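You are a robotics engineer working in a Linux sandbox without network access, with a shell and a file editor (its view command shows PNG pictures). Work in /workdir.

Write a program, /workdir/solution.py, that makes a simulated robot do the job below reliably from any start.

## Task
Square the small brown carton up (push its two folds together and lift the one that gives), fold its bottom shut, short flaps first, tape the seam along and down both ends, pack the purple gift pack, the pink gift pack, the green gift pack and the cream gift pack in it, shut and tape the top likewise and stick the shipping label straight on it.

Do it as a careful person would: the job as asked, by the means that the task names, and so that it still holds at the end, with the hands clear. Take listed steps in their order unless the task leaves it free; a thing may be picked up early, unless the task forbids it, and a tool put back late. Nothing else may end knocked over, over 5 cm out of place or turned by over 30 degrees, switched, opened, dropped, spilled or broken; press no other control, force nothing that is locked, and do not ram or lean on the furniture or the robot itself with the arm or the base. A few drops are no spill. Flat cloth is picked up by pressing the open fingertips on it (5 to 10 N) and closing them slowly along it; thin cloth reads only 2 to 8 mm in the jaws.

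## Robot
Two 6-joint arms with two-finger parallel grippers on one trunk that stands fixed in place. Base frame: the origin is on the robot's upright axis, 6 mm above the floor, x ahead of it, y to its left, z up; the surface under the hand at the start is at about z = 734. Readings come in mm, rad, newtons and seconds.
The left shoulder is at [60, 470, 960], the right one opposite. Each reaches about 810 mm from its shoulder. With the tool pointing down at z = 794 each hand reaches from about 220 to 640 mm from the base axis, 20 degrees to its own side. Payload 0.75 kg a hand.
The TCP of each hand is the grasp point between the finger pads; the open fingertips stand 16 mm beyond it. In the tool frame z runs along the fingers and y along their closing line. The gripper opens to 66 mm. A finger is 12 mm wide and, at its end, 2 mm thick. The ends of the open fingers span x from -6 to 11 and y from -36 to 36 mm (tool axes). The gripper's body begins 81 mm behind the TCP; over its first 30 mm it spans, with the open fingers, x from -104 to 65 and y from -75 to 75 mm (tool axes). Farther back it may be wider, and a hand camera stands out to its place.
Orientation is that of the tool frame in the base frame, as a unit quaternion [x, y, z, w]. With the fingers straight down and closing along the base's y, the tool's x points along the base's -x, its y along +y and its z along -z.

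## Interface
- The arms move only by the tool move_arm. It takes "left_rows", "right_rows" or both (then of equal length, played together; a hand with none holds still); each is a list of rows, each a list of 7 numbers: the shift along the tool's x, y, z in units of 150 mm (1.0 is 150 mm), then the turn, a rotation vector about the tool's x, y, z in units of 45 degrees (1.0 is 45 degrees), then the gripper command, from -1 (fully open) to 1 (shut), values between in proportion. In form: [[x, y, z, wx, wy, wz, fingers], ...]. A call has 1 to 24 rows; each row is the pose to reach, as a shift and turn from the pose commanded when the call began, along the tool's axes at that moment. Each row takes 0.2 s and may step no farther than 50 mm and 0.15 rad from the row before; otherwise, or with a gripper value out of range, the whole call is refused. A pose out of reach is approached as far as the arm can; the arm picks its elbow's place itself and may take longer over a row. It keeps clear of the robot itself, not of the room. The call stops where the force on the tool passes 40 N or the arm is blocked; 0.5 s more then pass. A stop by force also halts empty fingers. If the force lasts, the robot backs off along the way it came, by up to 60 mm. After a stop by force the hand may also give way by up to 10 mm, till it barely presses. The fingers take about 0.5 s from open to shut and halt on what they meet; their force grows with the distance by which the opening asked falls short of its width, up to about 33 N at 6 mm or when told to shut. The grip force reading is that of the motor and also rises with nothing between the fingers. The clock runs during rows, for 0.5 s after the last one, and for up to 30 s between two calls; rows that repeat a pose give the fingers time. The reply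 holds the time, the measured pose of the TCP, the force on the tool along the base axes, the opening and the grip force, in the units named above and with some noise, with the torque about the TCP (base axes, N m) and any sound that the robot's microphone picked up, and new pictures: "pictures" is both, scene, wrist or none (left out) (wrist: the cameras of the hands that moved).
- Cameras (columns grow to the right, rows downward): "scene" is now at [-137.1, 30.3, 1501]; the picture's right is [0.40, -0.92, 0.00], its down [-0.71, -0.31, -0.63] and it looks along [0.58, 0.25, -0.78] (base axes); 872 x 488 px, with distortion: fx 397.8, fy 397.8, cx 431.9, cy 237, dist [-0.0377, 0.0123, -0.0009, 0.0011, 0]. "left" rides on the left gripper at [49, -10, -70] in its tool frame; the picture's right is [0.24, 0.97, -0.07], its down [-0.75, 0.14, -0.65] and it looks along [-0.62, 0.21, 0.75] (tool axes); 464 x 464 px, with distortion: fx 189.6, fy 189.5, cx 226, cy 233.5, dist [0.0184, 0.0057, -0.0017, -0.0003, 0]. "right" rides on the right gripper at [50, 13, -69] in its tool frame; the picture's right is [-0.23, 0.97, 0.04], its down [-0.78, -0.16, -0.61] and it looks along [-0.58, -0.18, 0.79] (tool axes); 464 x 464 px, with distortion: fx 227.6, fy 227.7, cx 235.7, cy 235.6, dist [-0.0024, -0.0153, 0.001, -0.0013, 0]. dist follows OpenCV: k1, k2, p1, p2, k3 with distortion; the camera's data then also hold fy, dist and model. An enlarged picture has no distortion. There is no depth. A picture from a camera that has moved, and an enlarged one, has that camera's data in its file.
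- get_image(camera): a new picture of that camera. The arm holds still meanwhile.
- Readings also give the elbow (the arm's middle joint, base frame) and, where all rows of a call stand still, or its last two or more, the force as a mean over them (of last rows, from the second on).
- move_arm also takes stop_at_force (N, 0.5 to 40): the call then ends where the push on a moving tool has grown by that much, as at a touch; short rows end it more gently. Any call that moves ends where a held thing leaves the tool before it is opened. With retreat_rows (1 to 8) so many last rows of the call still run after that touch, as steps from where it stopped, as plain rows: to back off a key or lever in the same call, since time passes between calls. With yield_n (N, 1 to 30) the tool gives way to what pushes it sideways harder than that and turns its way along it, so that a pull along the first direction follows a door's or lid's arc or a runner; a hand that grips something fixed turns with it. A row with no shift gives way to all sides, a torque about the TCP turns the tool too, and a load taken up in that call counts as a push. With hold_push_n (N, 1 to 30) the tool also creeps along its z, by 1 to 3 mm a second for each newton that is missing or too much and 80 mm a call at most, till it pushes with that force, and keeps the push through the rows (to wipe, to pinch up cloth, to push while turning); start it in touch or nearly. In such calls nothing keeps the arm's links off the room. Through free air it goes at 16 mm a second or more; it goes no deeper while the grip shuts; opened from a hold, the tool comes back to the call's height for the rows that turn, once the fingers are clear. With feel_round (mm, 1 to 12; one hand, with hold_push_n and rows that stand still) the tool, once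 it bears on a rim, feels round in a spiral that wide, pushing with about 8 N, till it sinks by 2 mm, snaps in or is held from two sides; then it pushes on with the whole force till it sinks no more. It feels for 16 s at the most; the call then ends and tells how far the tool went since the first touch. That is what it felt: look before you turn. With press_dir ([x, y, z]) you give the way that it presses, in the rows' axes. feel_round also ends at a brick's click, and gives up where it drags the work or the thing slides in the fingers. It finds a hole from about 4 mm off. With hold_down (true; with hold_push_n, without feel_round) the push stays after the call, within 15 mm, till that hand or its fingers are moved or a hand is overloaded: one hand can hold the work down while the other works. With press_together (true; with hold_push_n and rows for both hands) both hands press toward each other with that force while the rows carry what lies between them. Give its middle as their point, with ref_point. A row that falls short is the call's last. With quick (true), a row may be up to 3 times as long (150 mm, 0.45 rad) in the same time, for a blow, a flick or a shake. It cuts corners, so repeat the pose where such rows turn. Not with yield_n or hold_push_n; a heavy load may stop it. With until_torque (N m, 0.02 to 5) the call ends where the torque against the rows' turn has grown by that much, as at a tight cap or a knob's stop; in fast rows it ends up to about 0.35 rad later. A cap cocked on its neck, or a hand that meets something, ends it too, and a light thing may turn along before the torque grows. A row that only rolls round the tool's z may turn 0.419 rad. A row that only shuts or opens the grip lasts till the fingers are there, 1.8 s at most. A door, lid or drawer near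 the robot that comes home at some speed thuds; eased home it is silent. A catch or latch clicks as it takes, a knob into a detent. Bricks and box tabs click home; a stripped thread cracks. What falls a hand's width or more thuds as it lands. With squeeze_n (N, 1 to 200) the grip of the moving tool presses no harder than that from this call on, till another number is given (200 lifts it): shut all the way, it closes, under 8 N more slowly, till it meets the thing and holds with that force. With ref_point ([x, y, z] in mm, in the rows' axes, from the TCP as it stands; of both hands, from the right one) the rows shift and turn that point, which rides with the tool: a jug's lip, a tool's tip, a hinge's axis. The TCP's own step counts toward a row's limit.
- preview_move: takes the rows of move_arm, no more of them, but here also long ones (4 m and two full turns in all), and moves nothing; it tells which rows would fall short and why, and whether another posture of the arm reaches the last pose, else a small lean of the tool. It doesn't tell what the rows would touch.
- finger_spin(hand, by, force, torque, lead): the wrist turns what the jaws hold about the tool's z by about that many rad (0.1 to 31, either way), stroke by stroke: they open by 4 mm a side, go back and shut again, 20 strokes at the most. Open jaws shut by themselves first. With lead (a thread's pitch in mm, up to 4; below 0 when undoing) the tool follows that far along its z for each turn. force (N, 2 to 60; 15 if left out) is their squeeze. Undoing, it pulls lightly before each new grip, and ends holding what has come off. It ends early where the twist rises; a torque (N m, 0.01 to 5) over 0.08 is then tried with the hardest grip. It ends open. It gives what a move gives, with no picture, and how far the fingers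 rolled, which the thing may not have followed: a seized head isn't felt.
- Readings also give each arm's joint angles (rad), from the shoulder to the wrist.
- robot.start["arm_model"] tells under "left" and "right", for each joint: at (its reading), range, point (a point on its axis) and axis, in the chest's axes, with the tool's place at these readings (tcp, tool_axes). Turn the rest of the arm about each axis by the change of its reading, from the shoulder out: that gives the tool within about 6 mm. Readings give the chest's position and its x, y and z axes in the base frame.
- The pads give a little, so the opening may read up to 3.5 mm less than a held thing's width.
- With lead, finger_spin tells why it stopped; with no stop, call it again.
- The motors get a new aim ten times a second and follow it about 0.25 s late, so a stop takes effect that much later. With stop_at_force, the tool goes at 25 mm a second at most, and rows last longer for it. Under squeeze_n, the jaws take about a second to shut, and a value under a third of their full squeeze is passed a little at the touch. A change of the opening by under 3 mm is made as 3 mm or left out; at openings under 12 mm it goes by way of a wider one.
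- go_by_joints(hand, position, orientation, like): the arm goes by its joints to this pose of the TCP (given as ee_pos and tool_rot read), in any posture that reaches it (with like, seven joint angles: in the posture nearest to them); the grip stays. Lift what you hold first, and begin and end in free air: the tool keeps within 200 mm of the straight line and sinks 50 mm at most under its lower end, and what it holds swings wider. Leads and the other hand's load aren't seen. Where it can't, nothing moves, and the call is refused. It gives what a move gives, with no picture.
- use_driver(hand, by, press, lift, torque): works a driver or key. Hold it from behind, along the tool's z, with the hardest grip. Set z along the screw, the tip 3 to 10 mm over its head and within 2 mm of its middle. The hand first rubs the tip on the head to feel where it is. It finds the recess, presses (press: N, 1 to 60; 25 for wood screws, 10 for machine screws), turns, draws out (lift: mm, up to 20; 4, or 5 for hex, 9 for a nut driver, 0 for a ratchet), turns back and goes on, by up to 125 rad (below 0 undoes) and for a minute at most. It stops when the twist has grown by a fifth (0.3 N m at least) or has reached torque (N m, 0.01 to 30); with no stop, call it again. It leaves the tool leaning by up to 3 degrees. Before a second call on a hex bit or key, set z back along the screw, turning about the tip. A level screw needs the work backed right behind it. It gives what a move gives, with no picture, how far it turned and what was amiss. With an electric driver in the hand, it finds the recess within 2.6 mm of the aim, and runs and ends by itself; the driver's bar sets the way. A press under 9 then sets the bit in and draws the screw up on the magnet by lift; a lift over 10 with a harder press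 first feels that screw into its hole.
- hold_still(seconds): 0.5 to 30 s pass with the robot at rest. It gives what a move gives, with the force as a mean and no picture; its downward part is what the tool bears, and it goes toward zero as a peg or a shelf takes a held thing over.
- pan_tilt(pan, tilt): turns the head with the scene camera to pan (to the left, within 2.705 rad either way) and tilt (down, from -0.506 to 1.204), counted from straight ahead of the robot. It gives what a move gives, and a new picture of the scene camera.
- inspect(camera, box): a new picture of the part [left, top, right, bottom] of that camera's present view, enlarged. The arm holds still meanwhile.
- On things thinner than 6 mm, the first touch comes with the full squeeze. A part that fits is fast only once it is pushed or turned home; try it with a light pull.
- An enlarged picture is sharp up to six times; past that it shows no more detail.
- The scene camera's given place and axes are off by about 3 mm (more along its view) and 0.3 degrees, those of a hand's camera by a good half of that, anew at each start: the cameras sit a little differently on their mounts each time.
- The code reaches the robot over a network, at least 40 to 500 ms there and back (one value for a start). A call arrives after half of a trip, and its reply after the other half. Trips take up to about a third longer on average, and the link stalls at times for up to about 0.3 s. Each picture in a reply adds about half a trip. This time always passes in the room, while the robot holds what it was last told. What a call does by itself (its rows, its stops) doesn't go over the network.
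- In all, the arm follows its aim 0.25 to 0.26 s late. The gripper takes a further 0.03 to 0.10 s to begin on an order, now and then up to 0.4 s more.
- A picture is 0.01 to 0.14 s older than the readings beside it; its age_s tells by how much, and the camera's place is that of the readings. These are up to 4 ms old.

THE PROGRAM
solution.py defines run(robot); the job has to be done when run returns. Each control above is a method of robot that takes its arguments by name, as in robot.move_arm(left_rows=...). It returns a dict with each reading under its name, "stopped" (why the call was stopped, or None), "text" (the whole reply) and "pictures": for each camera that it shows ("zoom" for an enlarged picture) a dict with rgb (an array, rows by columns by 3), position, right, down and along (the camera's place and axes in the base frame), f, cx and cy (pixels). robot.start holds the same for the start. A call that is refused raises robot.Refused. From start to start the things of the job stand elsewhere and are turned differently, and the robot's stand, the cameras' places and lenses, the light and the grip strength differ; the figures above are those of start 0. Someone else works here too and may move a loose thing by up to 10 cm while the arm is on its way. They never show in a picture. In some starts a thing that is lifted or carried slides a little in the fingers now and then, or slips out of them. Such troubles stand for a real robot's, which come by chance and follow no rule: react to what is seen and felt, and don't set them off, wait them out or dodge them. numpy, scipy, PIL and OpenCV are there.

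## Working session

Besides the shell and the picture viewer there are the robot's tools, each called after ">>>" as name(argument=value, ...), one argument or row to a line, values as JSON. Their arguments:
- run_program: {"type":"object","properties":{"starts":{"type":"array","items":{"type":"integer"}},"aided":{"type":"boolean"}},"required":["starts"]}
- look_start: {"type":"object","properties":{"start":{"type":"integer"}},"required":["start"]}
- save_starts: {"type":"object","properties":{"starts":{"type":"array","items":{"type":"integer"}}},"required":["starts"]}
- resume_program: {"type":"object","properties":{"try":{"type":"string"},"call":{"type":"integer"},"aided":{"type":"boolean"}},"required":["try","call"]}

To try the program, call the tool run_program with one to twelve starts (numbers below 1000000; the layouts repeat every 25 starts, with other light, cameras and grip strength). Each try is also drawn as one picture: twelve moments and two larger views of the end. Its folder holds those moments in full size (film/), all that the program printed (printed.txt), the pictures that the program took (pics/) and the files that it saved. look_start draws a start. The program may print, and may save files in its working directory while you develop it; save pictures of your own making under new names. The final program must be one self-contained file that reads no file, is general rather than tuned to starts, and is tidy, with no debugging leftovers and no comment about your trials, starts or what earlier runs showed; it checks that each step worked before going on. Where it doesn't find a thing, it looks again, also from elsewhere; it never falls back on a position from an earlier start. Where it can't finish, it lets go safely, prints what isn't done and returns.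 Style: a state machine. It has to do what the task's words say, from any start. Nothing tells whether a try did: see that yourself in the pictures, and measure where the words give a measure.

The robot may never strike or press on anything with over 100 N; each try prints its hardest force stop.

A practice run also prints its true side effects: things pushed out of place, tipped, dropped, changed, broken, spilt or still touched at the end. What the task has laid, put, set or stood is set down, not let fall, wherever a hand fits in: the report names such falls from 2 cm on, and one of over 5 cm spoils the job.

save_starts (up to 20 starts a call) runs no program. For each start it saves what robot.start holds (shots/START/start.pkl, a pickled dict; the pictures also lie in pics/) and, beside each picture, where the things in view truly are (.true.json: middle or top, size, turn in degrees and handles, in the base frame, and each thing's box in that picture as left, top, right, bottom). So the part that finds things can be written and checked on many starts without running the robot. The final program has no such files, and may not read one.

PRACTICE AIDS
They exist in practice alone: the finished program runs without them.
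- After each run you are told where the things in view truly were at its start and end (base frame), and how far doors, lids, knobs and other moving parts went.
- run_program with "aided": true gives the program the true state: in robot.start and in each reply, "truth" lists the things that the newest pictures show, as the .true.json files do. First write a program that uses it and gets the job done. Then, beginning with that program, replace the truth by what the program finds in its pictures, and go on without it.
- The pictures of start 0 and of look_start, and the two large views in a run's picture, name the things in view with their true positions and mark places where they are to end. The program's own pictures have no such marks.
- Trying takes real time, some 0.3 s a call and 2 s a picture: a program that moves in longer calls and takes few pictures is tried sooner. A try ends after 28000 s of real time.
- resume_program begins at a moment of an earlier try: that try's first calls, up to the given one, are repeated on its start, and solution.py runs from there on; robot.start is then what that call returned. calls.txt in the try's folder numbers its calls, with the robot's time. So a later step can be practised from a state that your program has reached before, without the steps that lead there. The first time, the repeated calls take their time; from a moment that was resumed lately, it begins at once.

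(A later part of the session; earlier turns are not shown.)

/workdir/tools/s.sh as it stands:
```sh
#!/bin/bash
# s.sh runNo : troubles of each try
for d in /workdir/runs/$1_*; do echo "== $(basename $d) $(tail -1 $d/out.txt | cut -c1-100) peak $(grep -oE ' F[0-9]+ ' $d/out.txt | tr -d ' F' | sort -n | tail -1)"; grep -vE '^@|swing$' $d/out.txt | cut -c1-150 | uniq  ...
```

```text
truly, at the end (base frame, mm): small brown carton middle [397.0, -3.0, 796.0], turned -176.0 degrees; purple gift pack middle [327.0, 80.0, 768.0], turned -86.0 degrees; small brown carton inside top [390.0, 84.0, 752.0], turned -176.0 degrees; pink gift pack middle [390.0, 95.0, 764.0], turned -88.0 degrees; green gift pack middle [318.0, 79.0, 800.0], turned -85.0 degrees; cream gift pack middle [381.0, 98.0, 797.0], turned -89.0 degrees; shipping label middle [386.0, 42.0, 849.0], turned -86.0 degrees; red tape gun middle [362.0, -344.0, 773.0], turned 62.0 degrees; white liner pad middle [400.0, -710.0, 758.0], turned -90.0 degrees; small brown carton back wall middle [383.0, 170.0, 796.0], turned to 90.4 degrees (shut 90.0, open 0.0); small brown carton back top flap middle [386.0, 127.0, 847.0], turned to 89.6 degrees (shut 90.0, open 0.0)
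truly, parts that move: small brown carton back bottom flap turns from 90 (shut) to 0 (open) degrees: 0 at the start, 0 to 90 on the way, 90 at the end; small brown carton front bottom flap turns from 90 (shut) to 0 (open) degrees: 0 at the start, -0.1 to 90.4 on the way, 90 at the end; small brown carton left bottom flap turns from 90 (shut) to 0 (open) degrees: 0 at the start, -0.5 to 164 on the way, 89.7 at the end; small brown carton back wall turns from 90 (shut) to 0 (open) degrees: 178 at the start, 45.5 to 178 on the way, 90.4 at the end; small brown carton left wall turns from 90 (shut) to 0 (open) degrees: 2 at the start, 2 to 134.5 on the way, 89.6 at the end; small brown carton left top flap turns from 90 (shut) to 0 (open) degrees: 0 at the start, 0 to 159.1 on the way, 89.9 at the end; small brown carton back top flap turns from 90 (shut) to 0 (open) degrees: 0 at the start, -32.8 to 89.6 on the way, 89.6 at the end; small brown carton front top flap turns from 90 (shut) to 0 (open) degrees: 0 at the start, -33.7 to 90.3 on the way, 90.1 at the end

start 80: the program ran to its end; ended at 1158 s after 507 calls; force stops 0; side effects: none; picture: runs/135_start80/film.png
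truly, at the start (base frame, mm): small brown carton middle [456.0, 93.0, 746.0], turned -97.0 degrees; purple gift pack middle [474.0, 351.0, 762.0], turned 89.0 degrees; small brown carton inside top [412.0, 99.0, 833.0], turned -97.0 degrees; pink gift pack middle [366.0, 351.0, 762.0], turned 92.0 degrees; green gift pack middle [558.0, 314.0, 762.0], turned -84.0 degrees; cream gift pack middle [667.0, 352.0, 762.0], turned -129.0 degrees; shipping label middle [675.0, -242.0, 820.0], turned -112.0 degrees; small brown carton back bottom flap middle [344.0, -65.0, 756.0], turned to 0.0 degrees (shut 90.0, open 0.0); small brown carton front bottom flap middle [363.0, 104.0, 746.0], turned to 0.0 degrees (shut 90.0, open 0.0); small brown carton back wall middle [437.0, -75.0, 756.0], turned to 178.0 degrees (shut 90.0, open 0.0); small brown carton left bottom flap middle [371.0, 139.0, 753.0], turned to 0.0 degrees (shut 90.0, open 0.0); small brown carton left wall middle [460.0, 128.0, 753.0], turned to 2.0 degrees (shut 90.0, open 0.0); small brown carton back top flap middle [530.0, -86.0, 756.0], turned to 0.0 degrees (shut 90.0, open 0.0); small brown carton front top flap middle [550.0, 83.0, 746.0], turned to 0.0 degrees (shut 90.0, open 0.0); small brown carton left top flap middle [550.0, 118.0, 753.0], turned to 0.0 degrees (shut 90.0, open 0.0)
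truly, at the end (base frame, mm): small brown carton middle [391.0, 1.0, 797.0], turned -174.0 degrees; purple gift pack middle [321.0, 82.0, 769.0], turned 97.0 degrees; pink gift pack middle [386.0, 87.0, 766.0], turned 96.0 degrees; green gift pack middle [311.0, 80.0, 805.0], turned -85.0 degrees; cream gift pack middle [374.0, 84.0, 801.0], turned -85.0 degrees; shipping label middle [383.0, 48.0, 850.0], turned -85.0 degrees; red tape gun middle [462.0, -433.0, 774.0], turned -10.0 degrees; small brown carton back wall middle [370.0, 173.0, 797.0], turned to 91.0 degrees (shut 90.0, open 0.0); small brown carton back top flap middle [374.0, 130.0, 848.0], turned to 90.2 degrees (shut 90.0, open 0.0); white liner pad middle [479.0, -692.0, 758.0], turned -90.0 degrees; small brown carton right top flap middle [302.0, 79.0, 844.0], turned to 89.9 degrees (shut 90.0, open 0.0)
truly, parts that move: small brown carton back bottom flap turns from 90 (shut) to 0 (open) degrees: 0 at the start, 0 to 90.4 on the way, 90 at the end; small brown carton front bottom flap turns from 90 (shut) to 0 (open) degrees: 0 at the start, -0.3 to 90.4 on the way, 90 at the end; small brown carton back wall turns from 90 (shut) to 0 (open) degrees: 178 at the start, 46.5 to 178 on the way, 91 at the end; small brown carton left bottom flap turns from 90 (shut) to 0 (open) degrees: 0 at the start, -1.8 to 162.9 on the way, 89.7 at the end; small brown carton left wall turns from 90 (shut) to 0 (open) degrees: 2 at the start, 2 to 133.5 on the way, 89 at the end; small brown carton back top flap turns from 90 (shut) to 0 (open) degrees: 0 at the start, -47.9 to 90.3 on the way, 90.2 at the end; small brown carton front top flap turns from 90 (shut) to 0 (open) degrees: 0 at the start,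 -47.9 to 90.3 on the way, 90.1 at the end; small brown carton left top flap turns from 90 (shut) to 0 (open) degrees: 0 at the start, 0 to 161.1 on the way, 89.9 at the end

start 81: the program ran to its end; ended at 1090 s after 524 calls; force stops 0; side effects: none; picture: runs/135_start81/film.png
truly, at the start (base frame, mm): small brown carton middle [354.0, 75.0, 749.0], turned -92.0 degrees; purple gift pack middle [530.0, 365.0, 766.0], turned -71.0 degrees; small brown carton inside top [309.0, 76.0, 836.0], turned -92.0 degrees; pink gift pack middle [256.0, 331.0, 766.0], turned -67.0 degrees; green gift pack middle [412.0, 406.0, 766.0], turned 58.0 degrees; cream gift pack middle [561.0, 96.0, 766.0], turned -92.0 degrees; shipping label middle [582.0, -240.0, 822.0], turned -92.0 degrees; small brown carton left wall middle [355.0, 110.0, 756.0], turned to 2.0 degrees (shut 90.0, open 0.0); small brown carton back wall middle [347.0, -95.0, 759.0], turned to 178.0 degrees (shut 90.0, open 0.0); small brown carton front bottom flap middle [260.0, 78.0, 749.0], turned to 0.0 degrees (shut 90.0, open 0.0); small brown carton front top flap middle [448.0, 71.0, 749.0], turned to 0.0 degrees (shut 90.0, open 0.0); small brown carton left bottom flap middle [265.0, 113.0, 756.0], turned to 0.0 degrees (shut 90.0, open 0.0); small brown carton left top flap middle [445.0, 106.0, 756.0], turned to 0.0 degrees (shut 90.0, open 0.0); small brown carton back bottom flap middle [253.0, -92.0, 759.0], turned to 0.0 degrees (shut 90.0, open 0.0); small brown carton back top flap middle [441.0, -99.0, 759.0], turned to 0.0 degrees (shut 90.0, open 0.0); carton leaflet middle [733.0, 75.0, 880.0], turned -92.0 degrees
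truly, at the end (base frame, mm): small brown carton middle [386.0, -2.0, 800.0], turned -175.0 degrees; purple gift pack middle [319.0, 75.0, 773.0], turned -89.0 degrees; pink gift pack middle [380.0, 82.0, 770.0], turned -84.0 degrees; green gift pack middle [309.0, 72.0, 811.0], turned 94.0 degrees; cream gift pack middle [374.0, 81.0, 807.0], turned -86.0 degrees; shipping label middle [381.0, 46.0, 853.0], turned -85.0 degrees; red tape gun middle [373.0, -386.0, 776.0], turned 67.0 degrees; small brown carton back wall middle [372.0, 171.0, 800.0], turned to 90.1 degrees (shut 90.0, open 0.0); small brown carton back top flap middle [375.0, 128.0, 850.0], turned to 90.2 degrees (shut 90.0, open 0.0); white liner pad middle [424.0, -694.0, 760.0], turned -86.0 degrees
truly, parts that move: small brown carton left wall turns from 90 (shut) to 0 (open) degrees: 2 at the start, 2 to 132.6 on the way, 89.9 at the end; small brown carton back wall turns from 90 (shut) to 0 (open) degrees: 178 at the start, 47.4 to 178 on the way, 90.1 at the end; small brown carton front bottom flap turns from 90 (shut) to 0 (open) degrees: 0 at the start, 0 to 90.4 on the way, 90 at the end; small brown carton front top flap turns from 90 (shut) to 0 (open) degrees: 0 at the start, -48.4 to 90.3 on the way, 90.2 at the end; small brown carton left bottom flap turns from 90 (shut) to 0 (open) degrees: 0 at the start, -1.6 to 163.3 on the way, 89.7 at the end; small brown carton left top flap turns from 90 (shut) to 0 (open) degrees: 0 at the start, 0 to 159.2 on the way, 89.9 at the end; small brown carton back bottom flap turns from 90 (shut) to 0 (open) degrees: 0 at the start, 0 to 90.3 on the way, 90 at the end; small brown carton back top flap turns from 90 (shut) to 0 (open) degrees: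 0 at the start, -47.9 to 90.3 on the way, 90.2 at the end

start 82: the program ran to its end; ended at 1070 s after 503 calls; force stops 0; side effects: none; picture: runs/135_start82/film.png
truly, at the start (base frame, mm): small brown carton middle [364.0, 169.0, 742.0], turned -86.0 degrees; purple gift pack middle [247.0, 386.0, 759.0], turned -74.0 degrees; small brown carton inside top [319.0, 166.0, 829.0], turned -86.0 degrees; pink gift pack middle [539.0, 482.0, 759.0], turned 85.0 degrees; green gift pack middle [561.0, 296.0, 759.0], turned -101.0 degrees; cream gift pack middle [409.0, 392.0, 759.0], turned -30.0 degrees; shipping label middle [624.0, -118.0, 816.0], turned -86.0 degrees; small brown carton back bottom flap middle [282.0, -6.0, 752.0], turned to 0.0 degrees (shut 90.0, open 0.0); small brown carton back wall middle [375.0, 0.0, 752.0], turned to 178.0 degrees (shut 90.0, open 0.0); small brown carton front bottom flap middle [270.0, 163.0, 742.0], turned to 0.0 degrees (shut 90.0, open 0.0); small brown carton left bottom flap middle [272.0, 198.0, 749.0], turned to 0.0 degrees (shut 90.0, open 0.0); small brown carton left wall middle [361.0, 205.0, 749.0], turned to 2.0 degrees (shut 90.0, open 0.0); small brown carton back top flap middle [469.0, 6.0, 752.0], turned to 0.0 degrees (shut 90.0, open 0.0); small brown carton front top flap middle [457.0, 176.0, 742.0], turned to 0.0 degrees (shut 90.0, open 0.0); small brown carton left top flap middle [451.0, 211.0, 749.0], turned to 0.0 degrees (shut 90.0, open 0.0); red tape gun middle [421.0, -283.0, 769.0], turned 30.0 degrees
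truly, at the end (base frame, mm): small brown carton middle [395.0, 0.0, 793.0], turned -175.0 degrees; purple gift pack middle [327.0, 82.0, 766.0], turned -85.0 degrees; green gift pack middle [315.0, 84.0, 802.0], turned -84.0 degrees; cream gift pack middle [382.0, 88.0, 799.0], turned -86.0 degrees; shipping label middle [386.0, 48.0, 846.0], turned -85.0 degrees; red tape gun middle [424.0, -282.0, 769.0], turned 29.0 degrees; white liner pad middle [516.0, -587.0, 753.0], turned -80.0 degrees; small brown carton back wall middle [378.0, 173.0, 793.0], turned to 90.9 degrees (shut 90.0, open 0.0); small brown carton back top flap middle [382.0, 130.0, 844.0], turned to 89.8 degrees (shut 90.0, open 0.0)
truly, parts that move: small brown carton back bottom flap turns from 90 (shut) to 0 (open) degrees: 0 at the start, 0 to 90.3 on the way, 90 at the end; small brown carton back wall turns from 90 (shut) to 0 (open) degrees: 178 at the start, 46.5 to 178 on the way, 90.9 at the end; small brown carton front bottom flap turns from 90 (shut) to 0 (open) degrees: 0 at the start, 0 to 90.4 on the way, 90 at the end; small brown carton left bottom flap turns from 90 (shut) to 0 (open) degrees: 0 at the start, -1.1 to 163.5 on the way, 89.7 at the end; small brown carton left wall turns from 90 (shut) to 0 (open) degrees: 2 at the start, 2 to 133.5 on the way, 89.1 at the end; small brown carton back top flap turns from 90 (shut) to 0 (open) degrees: 0 at the start, -48.5 to 89.9 on the way, 89.8 at the end; small brown carton front top flap turns from 90 (shut) to 0 (open) degrees: 0 at the start, -48.6 to 90.3 on the way, 90.1 at the end; small brown carton left top flap turns from 90 (shut) to 0 (open) degrees: 0 at the start, 0 to 160.7 on the way, 89.9 at the end

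start 83: the program ran to its end; ended at 1045 s after 499 calls; force stops 0; side effects: none; picture: runs/135_start83/film.png
truly, at the start (base frame, mm): small brown carton middle [396.0, 60.0, 732.0], turned -76.0 degrees; purple gift pack middle [262.0, 321.0, 748.0], turned -103.0 degrees; small brown carton inside top [353.0, 49.0, 819.0], turned -76.0 degrees; pink gift pack middle [352.0, 308.0, 748.0], turned -78.0 degrees; green gift pack middle [598.0, 334.0, 748.0], turned -50.0 degrees; cream gift pack middle [468.0, 358.0, 748.0], turned -102.0 degrees; shipping label middle [670.0, -206.0, 806.0], turned -91.0 degrees; small brown carton front bottom flap middle [305.0, 38.0, 732.0], turned to 0.0 degrees (shut 90.0, open 0.0); small brown carton left bottom flap middle [300.0, 73.0, 739.0], turned to 0.0 degrees (shut 90.0, open 0.0); small brown carton back bottom flap middle [345.0, -127.0, 742.0], turned to 0.0 degrees (shut 90.0, open 0.0); small brown carton left wall middle [388.0, 94.0, 739.0], turned to 2.0 degrees (shut 90.0, open 0.0); small brown carton left top flap middle [475.0, 116.0, 739.0], turned to 0.0 degrees (shut 90.0, open 0.0); small brown carton back wall middle [437.0, -105.0, 742.0], turned to 178.0 degrees (shut 90.0, open 0.0); pink ribbon reel middle [660.0, 396.0, 742.0], turned -86.0 degrees; small brown carton front top flap middle [487.0, 82.0, 732.0], turned to 0.0 degrees (shut 90.0, open 0.0); small brown carton back top flap middle [528.0, -83.0, 742.0], turned to 0.0 degrees (shut 90.0, open 0.0)
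truly, at the end (base frame, mm): small brown carton middle [389.0, 0.0, 783.0], turned -176.0 degrees; purple gift pack middle [322.0, 79.0, 755.0], turned -84.0 degrees; pink gift pack middle [385.0, 84.0, 751.0], turned -86.0 degrees; green gift pack middle [308.0, 85.0, 790.0], turned -85.0 degrees; cream gift pack middle [374.0, 97.0, 786.0], turned -87.0 degrees; shipping label middle [380.0, 49.0, 836.0], turned -86.0 degrees; red tape gun middle [490.0, -387.0, 759.0], turned 7.0 degrees; small brown carton back wall middle [375.0, 173.0, 783.0], turned to 90.3 degrees (shut 90.0, open 0.0); small brown carton back top flap middle [378.0, 130.0, 834.0], turned to 89.8 degrees (shut 90.0, open 0.0)
truly, parts that move: small brown carton front bottom flap turns from 90 (shut) to 0 (open) degrees: 0 at the start, 0 to 90.4 on the way, 90 at the end; small brown carton left bottom flap turns from 90 (shut) to 0 (open) degrees: 0 at the start, -1 to 162.8 on the way, 89.7 at the end; small brown carton back bottom flap turns from 90 (shut) to 0 (open) degrees: 0 at the start, 0 to 90 on the way, 90 at the end; small brown carton left wall turns from 90 (shut) to 0 (open) degrees: 2 at the start, 2 to 134.9 on the way, 89.7 at the end; small brown carton left top flap turns from 90 (shut) to 0 (open) degrees: 0 at the start, 0 to 160.5 on the way, 89.9 at the end; small brown carton back wall turns from 90 (shut) to 0 (open) degrees: 178 at the start, 45.1 to 178 on the way, 90.3 at the end; small brown carton front top flap turns from 90 (shut) to 0 (open) degrees: 0 at the start, -49.2 to 90.3 on the way, 90.1 at the end; small brown carton back top flap turns from 90 (shut) to 0 (open) degrees: 0 at the start, -48.8 to 89.8 on the way, 89.8 at the end

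start 84: the program ran to its end; ended at 1106 s after 518 calls; force stops 0; side effects: none; picture: runs/135_start84/film.png
truly, at the start (base frame, mm): small brown carton middle [338.0, 129.0, 751.0], turned -91.0 degrees; purple gift pack middle [581.0, 419.0, 769.0], turned -73.0 degrees; small brown carton inside top [294.0, 130.0, 838.0], turned -91.0 degrees; pink gift pack middle [378.0, 424.0, 769.0], turned -78.0 degrees; green gift pack middle [467.0, 422.0, 769.0], turned -95.0 degrees; cream gift pack middle [271.0, 407.0, 769.0], turned 70.0 degrees; shipping label middle [648.0, -127.0, 825.0], turned -83.0 degrees; small brown carton back wall middle [335.0, -41.0, 761.0], turned to 178.0 degrees (shut 90.0, open 0.0); small brown carton back bottom flap middle [241.0, -39.0, 761.0], turned to 0.0 degrees (shut 90.0, open 0.0); small brown carton front bottom flap middle [244.0, 131.0, 751.0], turned to 0.0 degrees (shut 90.0, open 0.0); small brown carton back top flap middle [429.0, -43.0, 761.0], turned to 0.0 degrees (shut 90.0, open 0.0); small brown carton left wall middle [339.0, 164.0, 758.0], turned to 2.0 degrees (shut 90.0, open 0.0); small brown carton left bottom flap middle [249.0, 166.0, 758.0], turned to 0.0 degrees (shut 90.0, open 0.0); small brown carton front top flap middle [432.0, 127.0, 751.0], turned to 0.0 degrees (shut 90.0, open 0.0); small brown carton left top flap middle [429.0, 162.0, 758.0], turned to 0.0 degrees (shut 90.0, open 0.0); pink ribbon reel middle [669.0, 466.0, 761.0], turned -130.0 degrees
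truly, at the end (base frame, mm): small brown carton middle [391.0, -9.0, 802.0], turned -176.0 degrees; purple gift pack middle [324.0, 71.0, 776.0], turned -85.0 degrees; small brown carton inside top [384.0, 78.0, 757.0], turned -176.0 degrees; pink gift pack middle [387.0, 75.0, 772.0], turned -85.0 degrees; green gift pack middle [315.0, 70.0, 813.0], turned -86.0 degrees; cream gift pack middle [378.0, 75.0, 810.0], turned 94.0 degrees; shipping label middle [388.0, 40.0, 855.0], turned -86.0 degrees; red tape gun middle [446.0, -340.0, 779.0], turned 9.0 degrees; small brown carton back wall middle [378.0, 165.0, 802.0], turned to 90.1 degrees (shut 90.0, open 0.0); small brown carton back top flap middle [381.0, 122.0, 853.0], turned to 89.8 degrees (shut 90.0, open 0.0); white liner pad middle [528.0, -600.0, 763.0], turned -82.0 degrees
truly, parts that move: small brown carton back wall turns from 90 (shut) to 0 (open) degrees: 178 at the start, 46.7 to 178 on the way, 90.1 at the end; small brown carton back bottom flap turns from 90 (shut) to 0 (open) degrees: 0 at the start, 0 to 90.3 on the way, 90 at the end; small brown carton front bottom flap turns from 90 (shut) to 0 (open) degrees: 0 at the start, -0.2 to 90.4 on the way, 90 at the end; small brown carton back top flap turns from 90 (shut) to 0 (open) degrees: 0 at the start, -43.3 to 89.8 on the way, 89.8 at the end; small brown carton left wall turns from 90 (shut) to 0 (open) degrees: 2 at the start, 2 to 133.3 on the way, 89.9 at the end; small brown carton left bottom flap turns from 90 (shut) to 0 (open) degrees: 0 at the start, -3.3 to 163 on the way, 89.7 at the end; small brown carton front top flap turns from 90 (shut) to 0 (open) degrees: 0 at the start, -44.4 to 90.3 on the way, 90.1 at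 the end; small brown carton left top flap turns from 90 (shut) to 0 (open) degrees: 0 at the start, 0 to 158.6 on the way, 89.8 at the end

start 85: the program ran to its end; ended at 1244 s after 538 calls; force stops 0; side effects: none; picture: runs/135_start85/film.png
truly, at the start (base frame, mm): small brown carton middle [459.0, 102.0, 746.0], turned -90.0 degrees; purple gift pack middle [666.0, 204.0, 762.0], turned -91.0 degrees; small brown carton inside top [415.0, 101.0, 833.0], turned -90.0 degrees; pink gift pack middle [570.0, 388.0, 762.0], turned -126.0 degrees; green gift pack middle [426.0, 408.0, 762.0], turned -95.0 degrees; cream gift pack middle [287.0, 374.0, 762.0], turned -97.0 degrees; shipping label middle [648.0, -204.0, 819.0], turned -91.0 degrees; small brown carton back bottom flap middle [367.0, -69.0, 756.0], turned to 0.0 degrees (shut 90.0, open 0.0); small brown carton front bottom flap middle [366.0, 101.0, 746.0], turned to 0.0 degrees (shut 90.0, open 0.0); small brown carton back wall middle [461.0, -68.0, 756.0], turned to 178.0 degrees (shut 90.0, open 0.0); small brown carton left bottom flap middle [369.0, 136.0, 753.0], turned to 0.0 degrees (shut 90.0, open 0.0); small brown carton left wall middle [459.0, 137.0, 753.0], turned to 2.0 degrees (shut 90.0, open 0.0); gold ribbon reel middle [710.0, 474.0, 755.0], turned -42.0 degrees; small brown carton left top flap middle [549.0, 137.0, 753.0], turned to 0.0 degrees (shut 90.0, open 0.0); pink ribbon reel middle [744.0, 372.0, 755.0], turned -117.0 degrees; red tape gun middle [430.0, -260.0, 773.0], turned -1.0 degrees
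truly, at the end (base frame, mm): small brown carton middle [386.0, -3.0, 797.0], turned -176.0 degrees; purple gift pack middle [320.0, 79.0, 769.0], turned -86.0 degrees; small brown carton inside top [381.0, 83.0, 752.0], turned -176.0 degrees; green gift pack middle [311.0, 81.0, 804.0], turned -85.0 degrees; cream gift pack middle [375.0, 85.0, 801.0], turned -85.0 degrees; shipping label middle [380.0, 45.0, 850.0], turned -87.0 degrees; red tape gun middle [439.0, -264.0, 773.0], turned -3.0 degrees; white liner pad middle [475.0, -635.0, 758.0], turned -88.0 degrees; small brown carton back wall middle [373.0, 170.0, 797.0], turned to 90.9 degrees (shut 90.0, open 0.0); small brown carton back top flap middle [376.0, 127.0, 847.0], turned to 90.2 degrees (shut 90.0, open 0.0)
truly, parts that move: small brown carton back bottom flap turns from 90 (shut) to 0 (open) degrees: 0 at the start, 0 to 90.4 on the way, 90 at the end; small brown carton front bottom flap turns from 90 (shut) to 0 (open) degrees: 0 at the start, -0.4 to 90.5 on the way, 90 at the end; small brown carton back wall turns from 90 (shut) to 0 (open) degrees: 178 at the start, 46.2 to 178 on the way, 90.9 at the end; small brown carton left bottom flap turns from 90 (shut) to 0 (open) degrees: 0 at the start, -1.1 to 164.5 on the way, 91.1 at the end; small brown carton left wall turns from 90 (shut) to 0 (open) degrees: 2 at the start, 2 to 133.8 on the way, 89.1 at the end; small brown carton left top flap turns from 90 (shut) to 0 (open) degrees: 0 at the start, 0 to 161.2 on the way, 89.9 at the end; small brown carton back top flap turns from 90 (shut) to 0 (open) degrees: 0 at the start, -32.6 to 90.3 on the way, 90.2 at the end; small brown carton front top flap turns from 90 (shut)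 to 0 (open) degrees: 0 at the start, -32.1 to 90.3 on the way, 90.2 at the end

start 86: the program ran to its end; ended at 1498 s after 649 calls; force stops 0; side effects: none; picture: runs/135_start86/film.png
truly, at the start (base frame, mm): small brown carton middle [387.0, 170.0, 746.0], turned -61.0 degrees; purple gift pack middle [467.0, 467.0, 763.0], turned 86.0 degrees; small brown carton inside top [347.0, 149.0, 833.0], turned -61.0 degrees; pink gift pack middle [399.0, 444.0, 763.0], turned -90.0 degrees; green gift pack middle [555.0, 512.0, 763.0], turned -95.0 degrees; cream gift pack middle [280.0, 416.0, 763.0], turned -89.0 degrees; shipping label middle [622.0, -161.0, 820.0], turned -95.0 degrees; small brown carton back bottom flap middle [386.0, -24.0, 756.0], turned to 0.0 degrees (shut 90.0, open 0.0); small brown carton back wall middle [468.0, 21.0, 756.0], turned to 178.0 degrees (shut 90.0, open 0.0); small brown carton front bottom flap middle [304.0, 125.0, 746.0], turned to 0.0 degrees (shut 90.0, open 0.0); small brown carton left bottom flap middle [291.0, 158.0, 753.0], turned to 0.0 degrees (shut 90.0, open 0.0); small brown carton left wall middle [370.0, 201.0, 753.0], turned to 2.0 degrees (shut 90.0, open 0.0); small brown carton back top flap middle [550.0, 66.0, 756.0], turned to 0.0 degrees (shut 90.0, open 0.0); small brown carton front top flap middle [469.0, 215.0, 746.0], turned to 0.0 degrees (shut 90.0, open 0.0); small brown carton left top flap middle [449.0, 244.0, 753.0], turned to 0.0 degrees (shut 90.0, open 0.0); red tape gun middle [392.0, -271.0, 774.0], turned -13.0 degrees
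truly, at the end (base frame, mm): small brown carton middle [390.0, -3.0, 797.0], turned -175.0 degrees; purple gift pack middle [321.0, 75.0, 770.0], turned 96.0 degrees; pink gift pack middle [385.0, 83.0, 767.0], turned -86.0 degrees; green gift pack middle [310.0, 77.0, 807.0], turned -84.0 degrees; cream gift pack middle [375.0, 82.0, 803.0], turned -86.0 degrees; shipping label middle [386.0, 40.0, 850.0], turned -85.0 degrees; red tape gun middle [400.0, -275.0, 774.0], turned -15.0 degrees; white liner pad middle [480.0, -590.0, 757.0], turned -85.0 degrees; small brown carton back wall middle [372.0, 169.0, 797.0], turned to 91.1 degrees (shut 90.0, open 0.0); small brown carton back top flap middle [376.0, 126.0, 848.0], turned to 89.6 degrees (shut 90.0, open 0.0); grey tray blank fourth wall middle [428.0, -735.0, 753.0], turned to 24.5 degrees (shut 90.0, open 0.0)
truly, parts that move: small brown carton back bottom flap turns from 90 (shut) to 0 (open) degrees: 0 at the start, -0.5 to 90 on the way, 90 at the end; small brown carton back wall turns from 90 (shut) to 0 (open) degrees: 178 at the start, 47 to 178 on the way, 91.1 at the end; small brown carton front bottom flap turns from 90 (shut) to 0 (open) degrees: 0 at the start, 0 to 90.4 on the way, 90 at the end; small brown carton left bottom flap turns from 90 (shut) to 0 (open) degrees: 0 at the start, -0.5 to 164.2 on the way, 91.2 at the end; small brown carton left wall turns from 90 (shut) to 0 (open) degrees: 2 at the start, 2 to 133 on the way, 88.9 at the end; small brown carton back top flap turns from 90 (shut) to 0 (open) degrees: 0 at the start, -44.3 to 89.6 on the way, 89.6 at the end; small brown carton front top flap turns from 90 (shut) to 0 (open) degrees: 0 at the start, -44.6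 to 90.3 on the way, 90.1 at the end; small brown carton left top flap turns from 90 (shut) to 0 (open) degrees: 0 at the start, 0 to 161 on the way, 89.9 at the end

start 87: the program ran to its end; ended at 1154 s after 505 calls; force stops 0; side effects: none; picture: runs/135_start87/film.png
truly, at the start (base frame, mm): purple gift pack middle [381.0, 360.0, 759.0], turned -88.0 degrees; small brown carton inside top [401.0, 143.0, 831.0], turned -110.0 degrees; pink gift pack middle [571.0, 357.0, 759.0], turned -70.0 degrees; green gift pack middle [278.0, 361.0, 759.0], turned 103.0 degrees; cream gift pack middle [487.0, 364.0, 759.0], turned 106.0 degrees; shipping label middle [587.0, -195.0, 818.0], turned -84.0 degrees; small brown carton back bottom flap middle [296.0, 0.0, 754.0], turned to 0.0 degrees (shut 90.0, open 0.0); small brown carton back wall middle [385.0, -32.0, 754.0], turned to 178.0 degrees (shut 90.0, open 0.0); small brown carton front bottom flap middle [354.0, 160.0, 744.0], turned to 0.0 degrees (shut 90.0, open 0.0); small brown carton left bottom flap middle [370.0, 192.0, 751.0], turned to 0.0 degrees (shut 90.0, open 0.0); small brown carton back top flap middle [473.0, -64.0, 754.0], turned to 0.0 degrees (shut 90.0, open 0.0); small brown carton left wall middle [455.0, 161.0, 751.0], turned to 2.0 degrees (shut 90.0, open 0.0); small brown carton front top flap middle [531.0, 96.0, 744.0], turned to 0.0 degrees (shut 90.0, open 0.0); small brown carton left top flap middle [539.0, 131.0, 751.0], turned to 0.0 degrees (shut 90.0, open 0.0); red tape gun middle [321.0, -354.0, 772.0], turned 24.0 degrees; label feeder middle [613.0, -192.0, 780.0], turned -84.0 degrees
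truly, at the end (base frame, mm): small brown carton middle [388.0, 0.0, 795.0], turned -176.0 degrees; purple gift pack middle [321.0, 82.0, 766.0], turned -86.0 degrees; small brown carton inside top [383.0, 87.0, 750.0], turned -176.0 degrees; pink gift pack middle [383.0, 102.0, 762.0], turned -87.0 degrees; green gift pack middle [314.0, 81.0, 799.0], turned 94.0 degrees; cream gift pack middle [376.0, 98.0, 795.0], turned 93.0 degrees; shipping label middle [382.0, 46.0, 848.0], turned -87.0 degrees; red tape gun middle [328.0, -356.0, 772.0], turned 22.0 degrees; white liner pad middle [405.0, -647.0, 757.0], turned -89.0 degrees; small brown carton back wall middle [375.0, 173.0, 795.0], turned to 90.7 degrees (shut 90.0, open 0.0); small brown carton back top flap middle [378.0, 130.0, 846.0], turned to 90.2 degrees (shut 90.0, open 0.0)
truly, parts that move: small brown carton back bottom flap turns from 90 (shut) to 0 (open) degrees: 0 at the start, 0 to 90.3 on the way, 90 at the end; small brown carton back wall turns from 90 (shut) to 0 (open) degrees: 178 at the start, 46.2 to 178 on the way, 90.7 at the end; small brown carton front bottom flap turns from 90 (shut) to 0 (open) degrees: 0 at the start, -0.4 to 90.4 on the way, 90 at the end; small brown carton left bottom flap turns from 90 (shut) to 0 (open) degrees: 0 at the start, -1.2 to 163.8 on the way, 89.7 at the end; small brown carton back top flap turns from 90 (shut) to 0 (open) degrees: 0 at the start, -40.8 to 90.3 on the way, 90.2 at the end; small brown carton left wall turns from 90 (shut) to 0 (open) degrees: 2 at the start, 2 to 133.8 on the way, 89.3 at the end; small brown carton front top flap turns from 90 (shut) to 0 (open) degrees: 0 at the start, -40.7 to 90.3 on the way, 90.2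 at the end; small brown carton left top flap turns from 90 (shut) to 0 (open) degrees: 0 at the start, 0 to 160.6 on the way, 89.9 at the end
```

```bash
cd /workdir; cp -r src old/src_135; tools/s.sh 135 | cut -c1-330; grep -h "check_tape\|check_label" runs/13[45]_start*/out.txt | sed -E 's/#[0-9]+C[^#]*//g' | awk '{$1="";print}' | sed -E 's/#[0-9]+//g; s/F[0-9]+ [0-9]+s//' | tr '\n' ';' | cut -c1-3500
```

```text
== 135_start67 @563 END [] peak 38
      1    #266 L691 !! right hand out of reach: row 2 (row 2: the arm would meet the robot's body; short by 4.0 mm and 0.0 rad)
      1 flip_carton: right hand out of reach, approached as far as the arm can: row 2 (row 2: the arm would meet the robot's body
      1 check_flipped: the carton has not turned over
      1 pack_gift: a thing is no longer where it was
      1    #397 L788 !! stopped in row 7 (left hand): the held thing left the tool
      1 pack_gift: stopped in row 7 (left hand): the held thing left the tool
== 135_start76 @510 END [] peak 32
== 135_start78 @540 END [] peak 29
      1 pack_gift: a thing is no longer where it was
      1    #325 L788 !! stopped in row 7 (left hand): the held thing left the tool
      1 pack_gift: stopped in row 7 (left hand): the held thing left the tool
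== 135_start79 @534 END [] peak 29
== 135_start80 @507 END [] peak 23
== 135_start81 @524 END [] peak 28
== 135_start82 @503 END [] peak 33
== 135_start83 @499 END [] peak 31
== 135_start84 @518 END [] peak 31
      1 pack_gift: a thing is no longer where it was
== 135_start85 @538 END [] peak 33
      1 take_gun: the tape gun sits askew in the hand
== 135_start86 @649 END [] peak 32
      2 take_gun: the tape gun sits askew in the hand
      2 lay_tape: the tape did not take
== 135_start87 @505 END [] peak 34
 check_tape  T========= T=# T=#; check_tape  T========= T=# T=#; check_label  S0.84 X0.77 X0.84[-1,2,0]yaw-0.4; check_tape  T========= T=# T=#; check_tape  T========= T=# T=#; check_label  S0.84 X0.63 X0.84[-8,3,0]yaw0.0; check_tape  T========= T=# T=#; check_tape  T========= T=# T=#; check_label  S0.84 X0.77 X0.84[-4,3,0]yaw0.8; check_tape  T========= T=# T=#; check_tape  T========= T=# T=#; check_label  S0.84 X0.71 X0.84[-3,1,0]yaw-0.1; check_tape  T========= T=# T=#; check_tape  T========= T=# T=#; check_label  S0.84 X0.72 X0.84[-1,1,0]yaw-0.3; check_tape  T========= T=# T=#; check_tape  T========= T=# T=#; check_label  S0.84 X0.67 X0.84[-2,3,0]yaw-0.6; check_tape  T========= T=# T=#; check_tape  T========= T=# T=#; check_label  S0.84 X0.75 X0.84[-1,3,0]yaw-1.2; check_tape  T========= T=# T=#; check_tape  T========= T=# T=#; check_label  S0.84 X0.71 X0.84[0,-4,0]yaw-0.3; check_tape  T========= T=# T=#; check_tape  T========= T=# T=#; check_label  S0.84 X0.77 X0.84[-3,3,0]yaw-1.0; check_tape  T========= T=# T=#; check_tape  T========= T=# T=#; check_tape  T========= T=# T=#; check_label  S0.84 X0.75 X0.84[-1,1,0]yaw-0.8; check_tape  T========= T=# T=#; check_tape  T========= T=# T=#; check_label  S0.84 X0.67 X0.84[-8,2,0]yaw-0.4; check_tape  T========= T=# T=#; check_tape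  T========= T=# T=#; check_label  S0.84 X0.77 X0.84[-3,1,0]yaw-0.3; check_tape  T========= T=# T=#; check_tape  T========= T=# T=#; check_label  S0.84 X0.79 X0.84[-2,2,0]yaw-0.4; check_tape  T========= T=# T=#; check_tape  T========= T=# T=#; check_label  S0.84 X0.80 X0.84[-8,-1,0]yaw-0.0; check_tape  T========= T=# T=#; check_tape  T========= T=# T=#; check_label  S0.84 X0.84 X0.84[-1,1,0]yaw-1.0; check_tape  T========= T=# T=#; check_tape  T========= T=# T=#; check_label  S0.84 X0.70 X0.84[-1,2,0]yaw-0.2; check_tape  T========= T=# T=#; check_tape  T========= T=# T=#; check_label  S0.84 X0.67 X0.84[-3,3,0]yaw0.2; check_tape  T========= T=# T=#; check_tape  T========= T=# T=#; check_label  S0.84 X0.79 X0.84[-4,3,0]yaw-1.2; check_tape  T========= T=# T=#; check_tape  T========= T=# T=#; check_label  S0.84 X0.73 X0.84[1,2,0]yaw-0.7; check_tape  T========= T=# T=#; check_tape  T========= T=# T=#; check_label  S0.84 X0.78 X0.84[-1,2,0]yaw-0.5; check_tape  T========= T=# T=#; check_tape  T========= T=# T=#; check_label  S0.84 X0.67 X0.84[1,-3,0]yaw-0.6; check_tape  T========= T=# T=#; check_tape  T========= T=# T=#; check_label  S0.84 X0.69 X0.84[-2,0,0]yaw-0.7;
```

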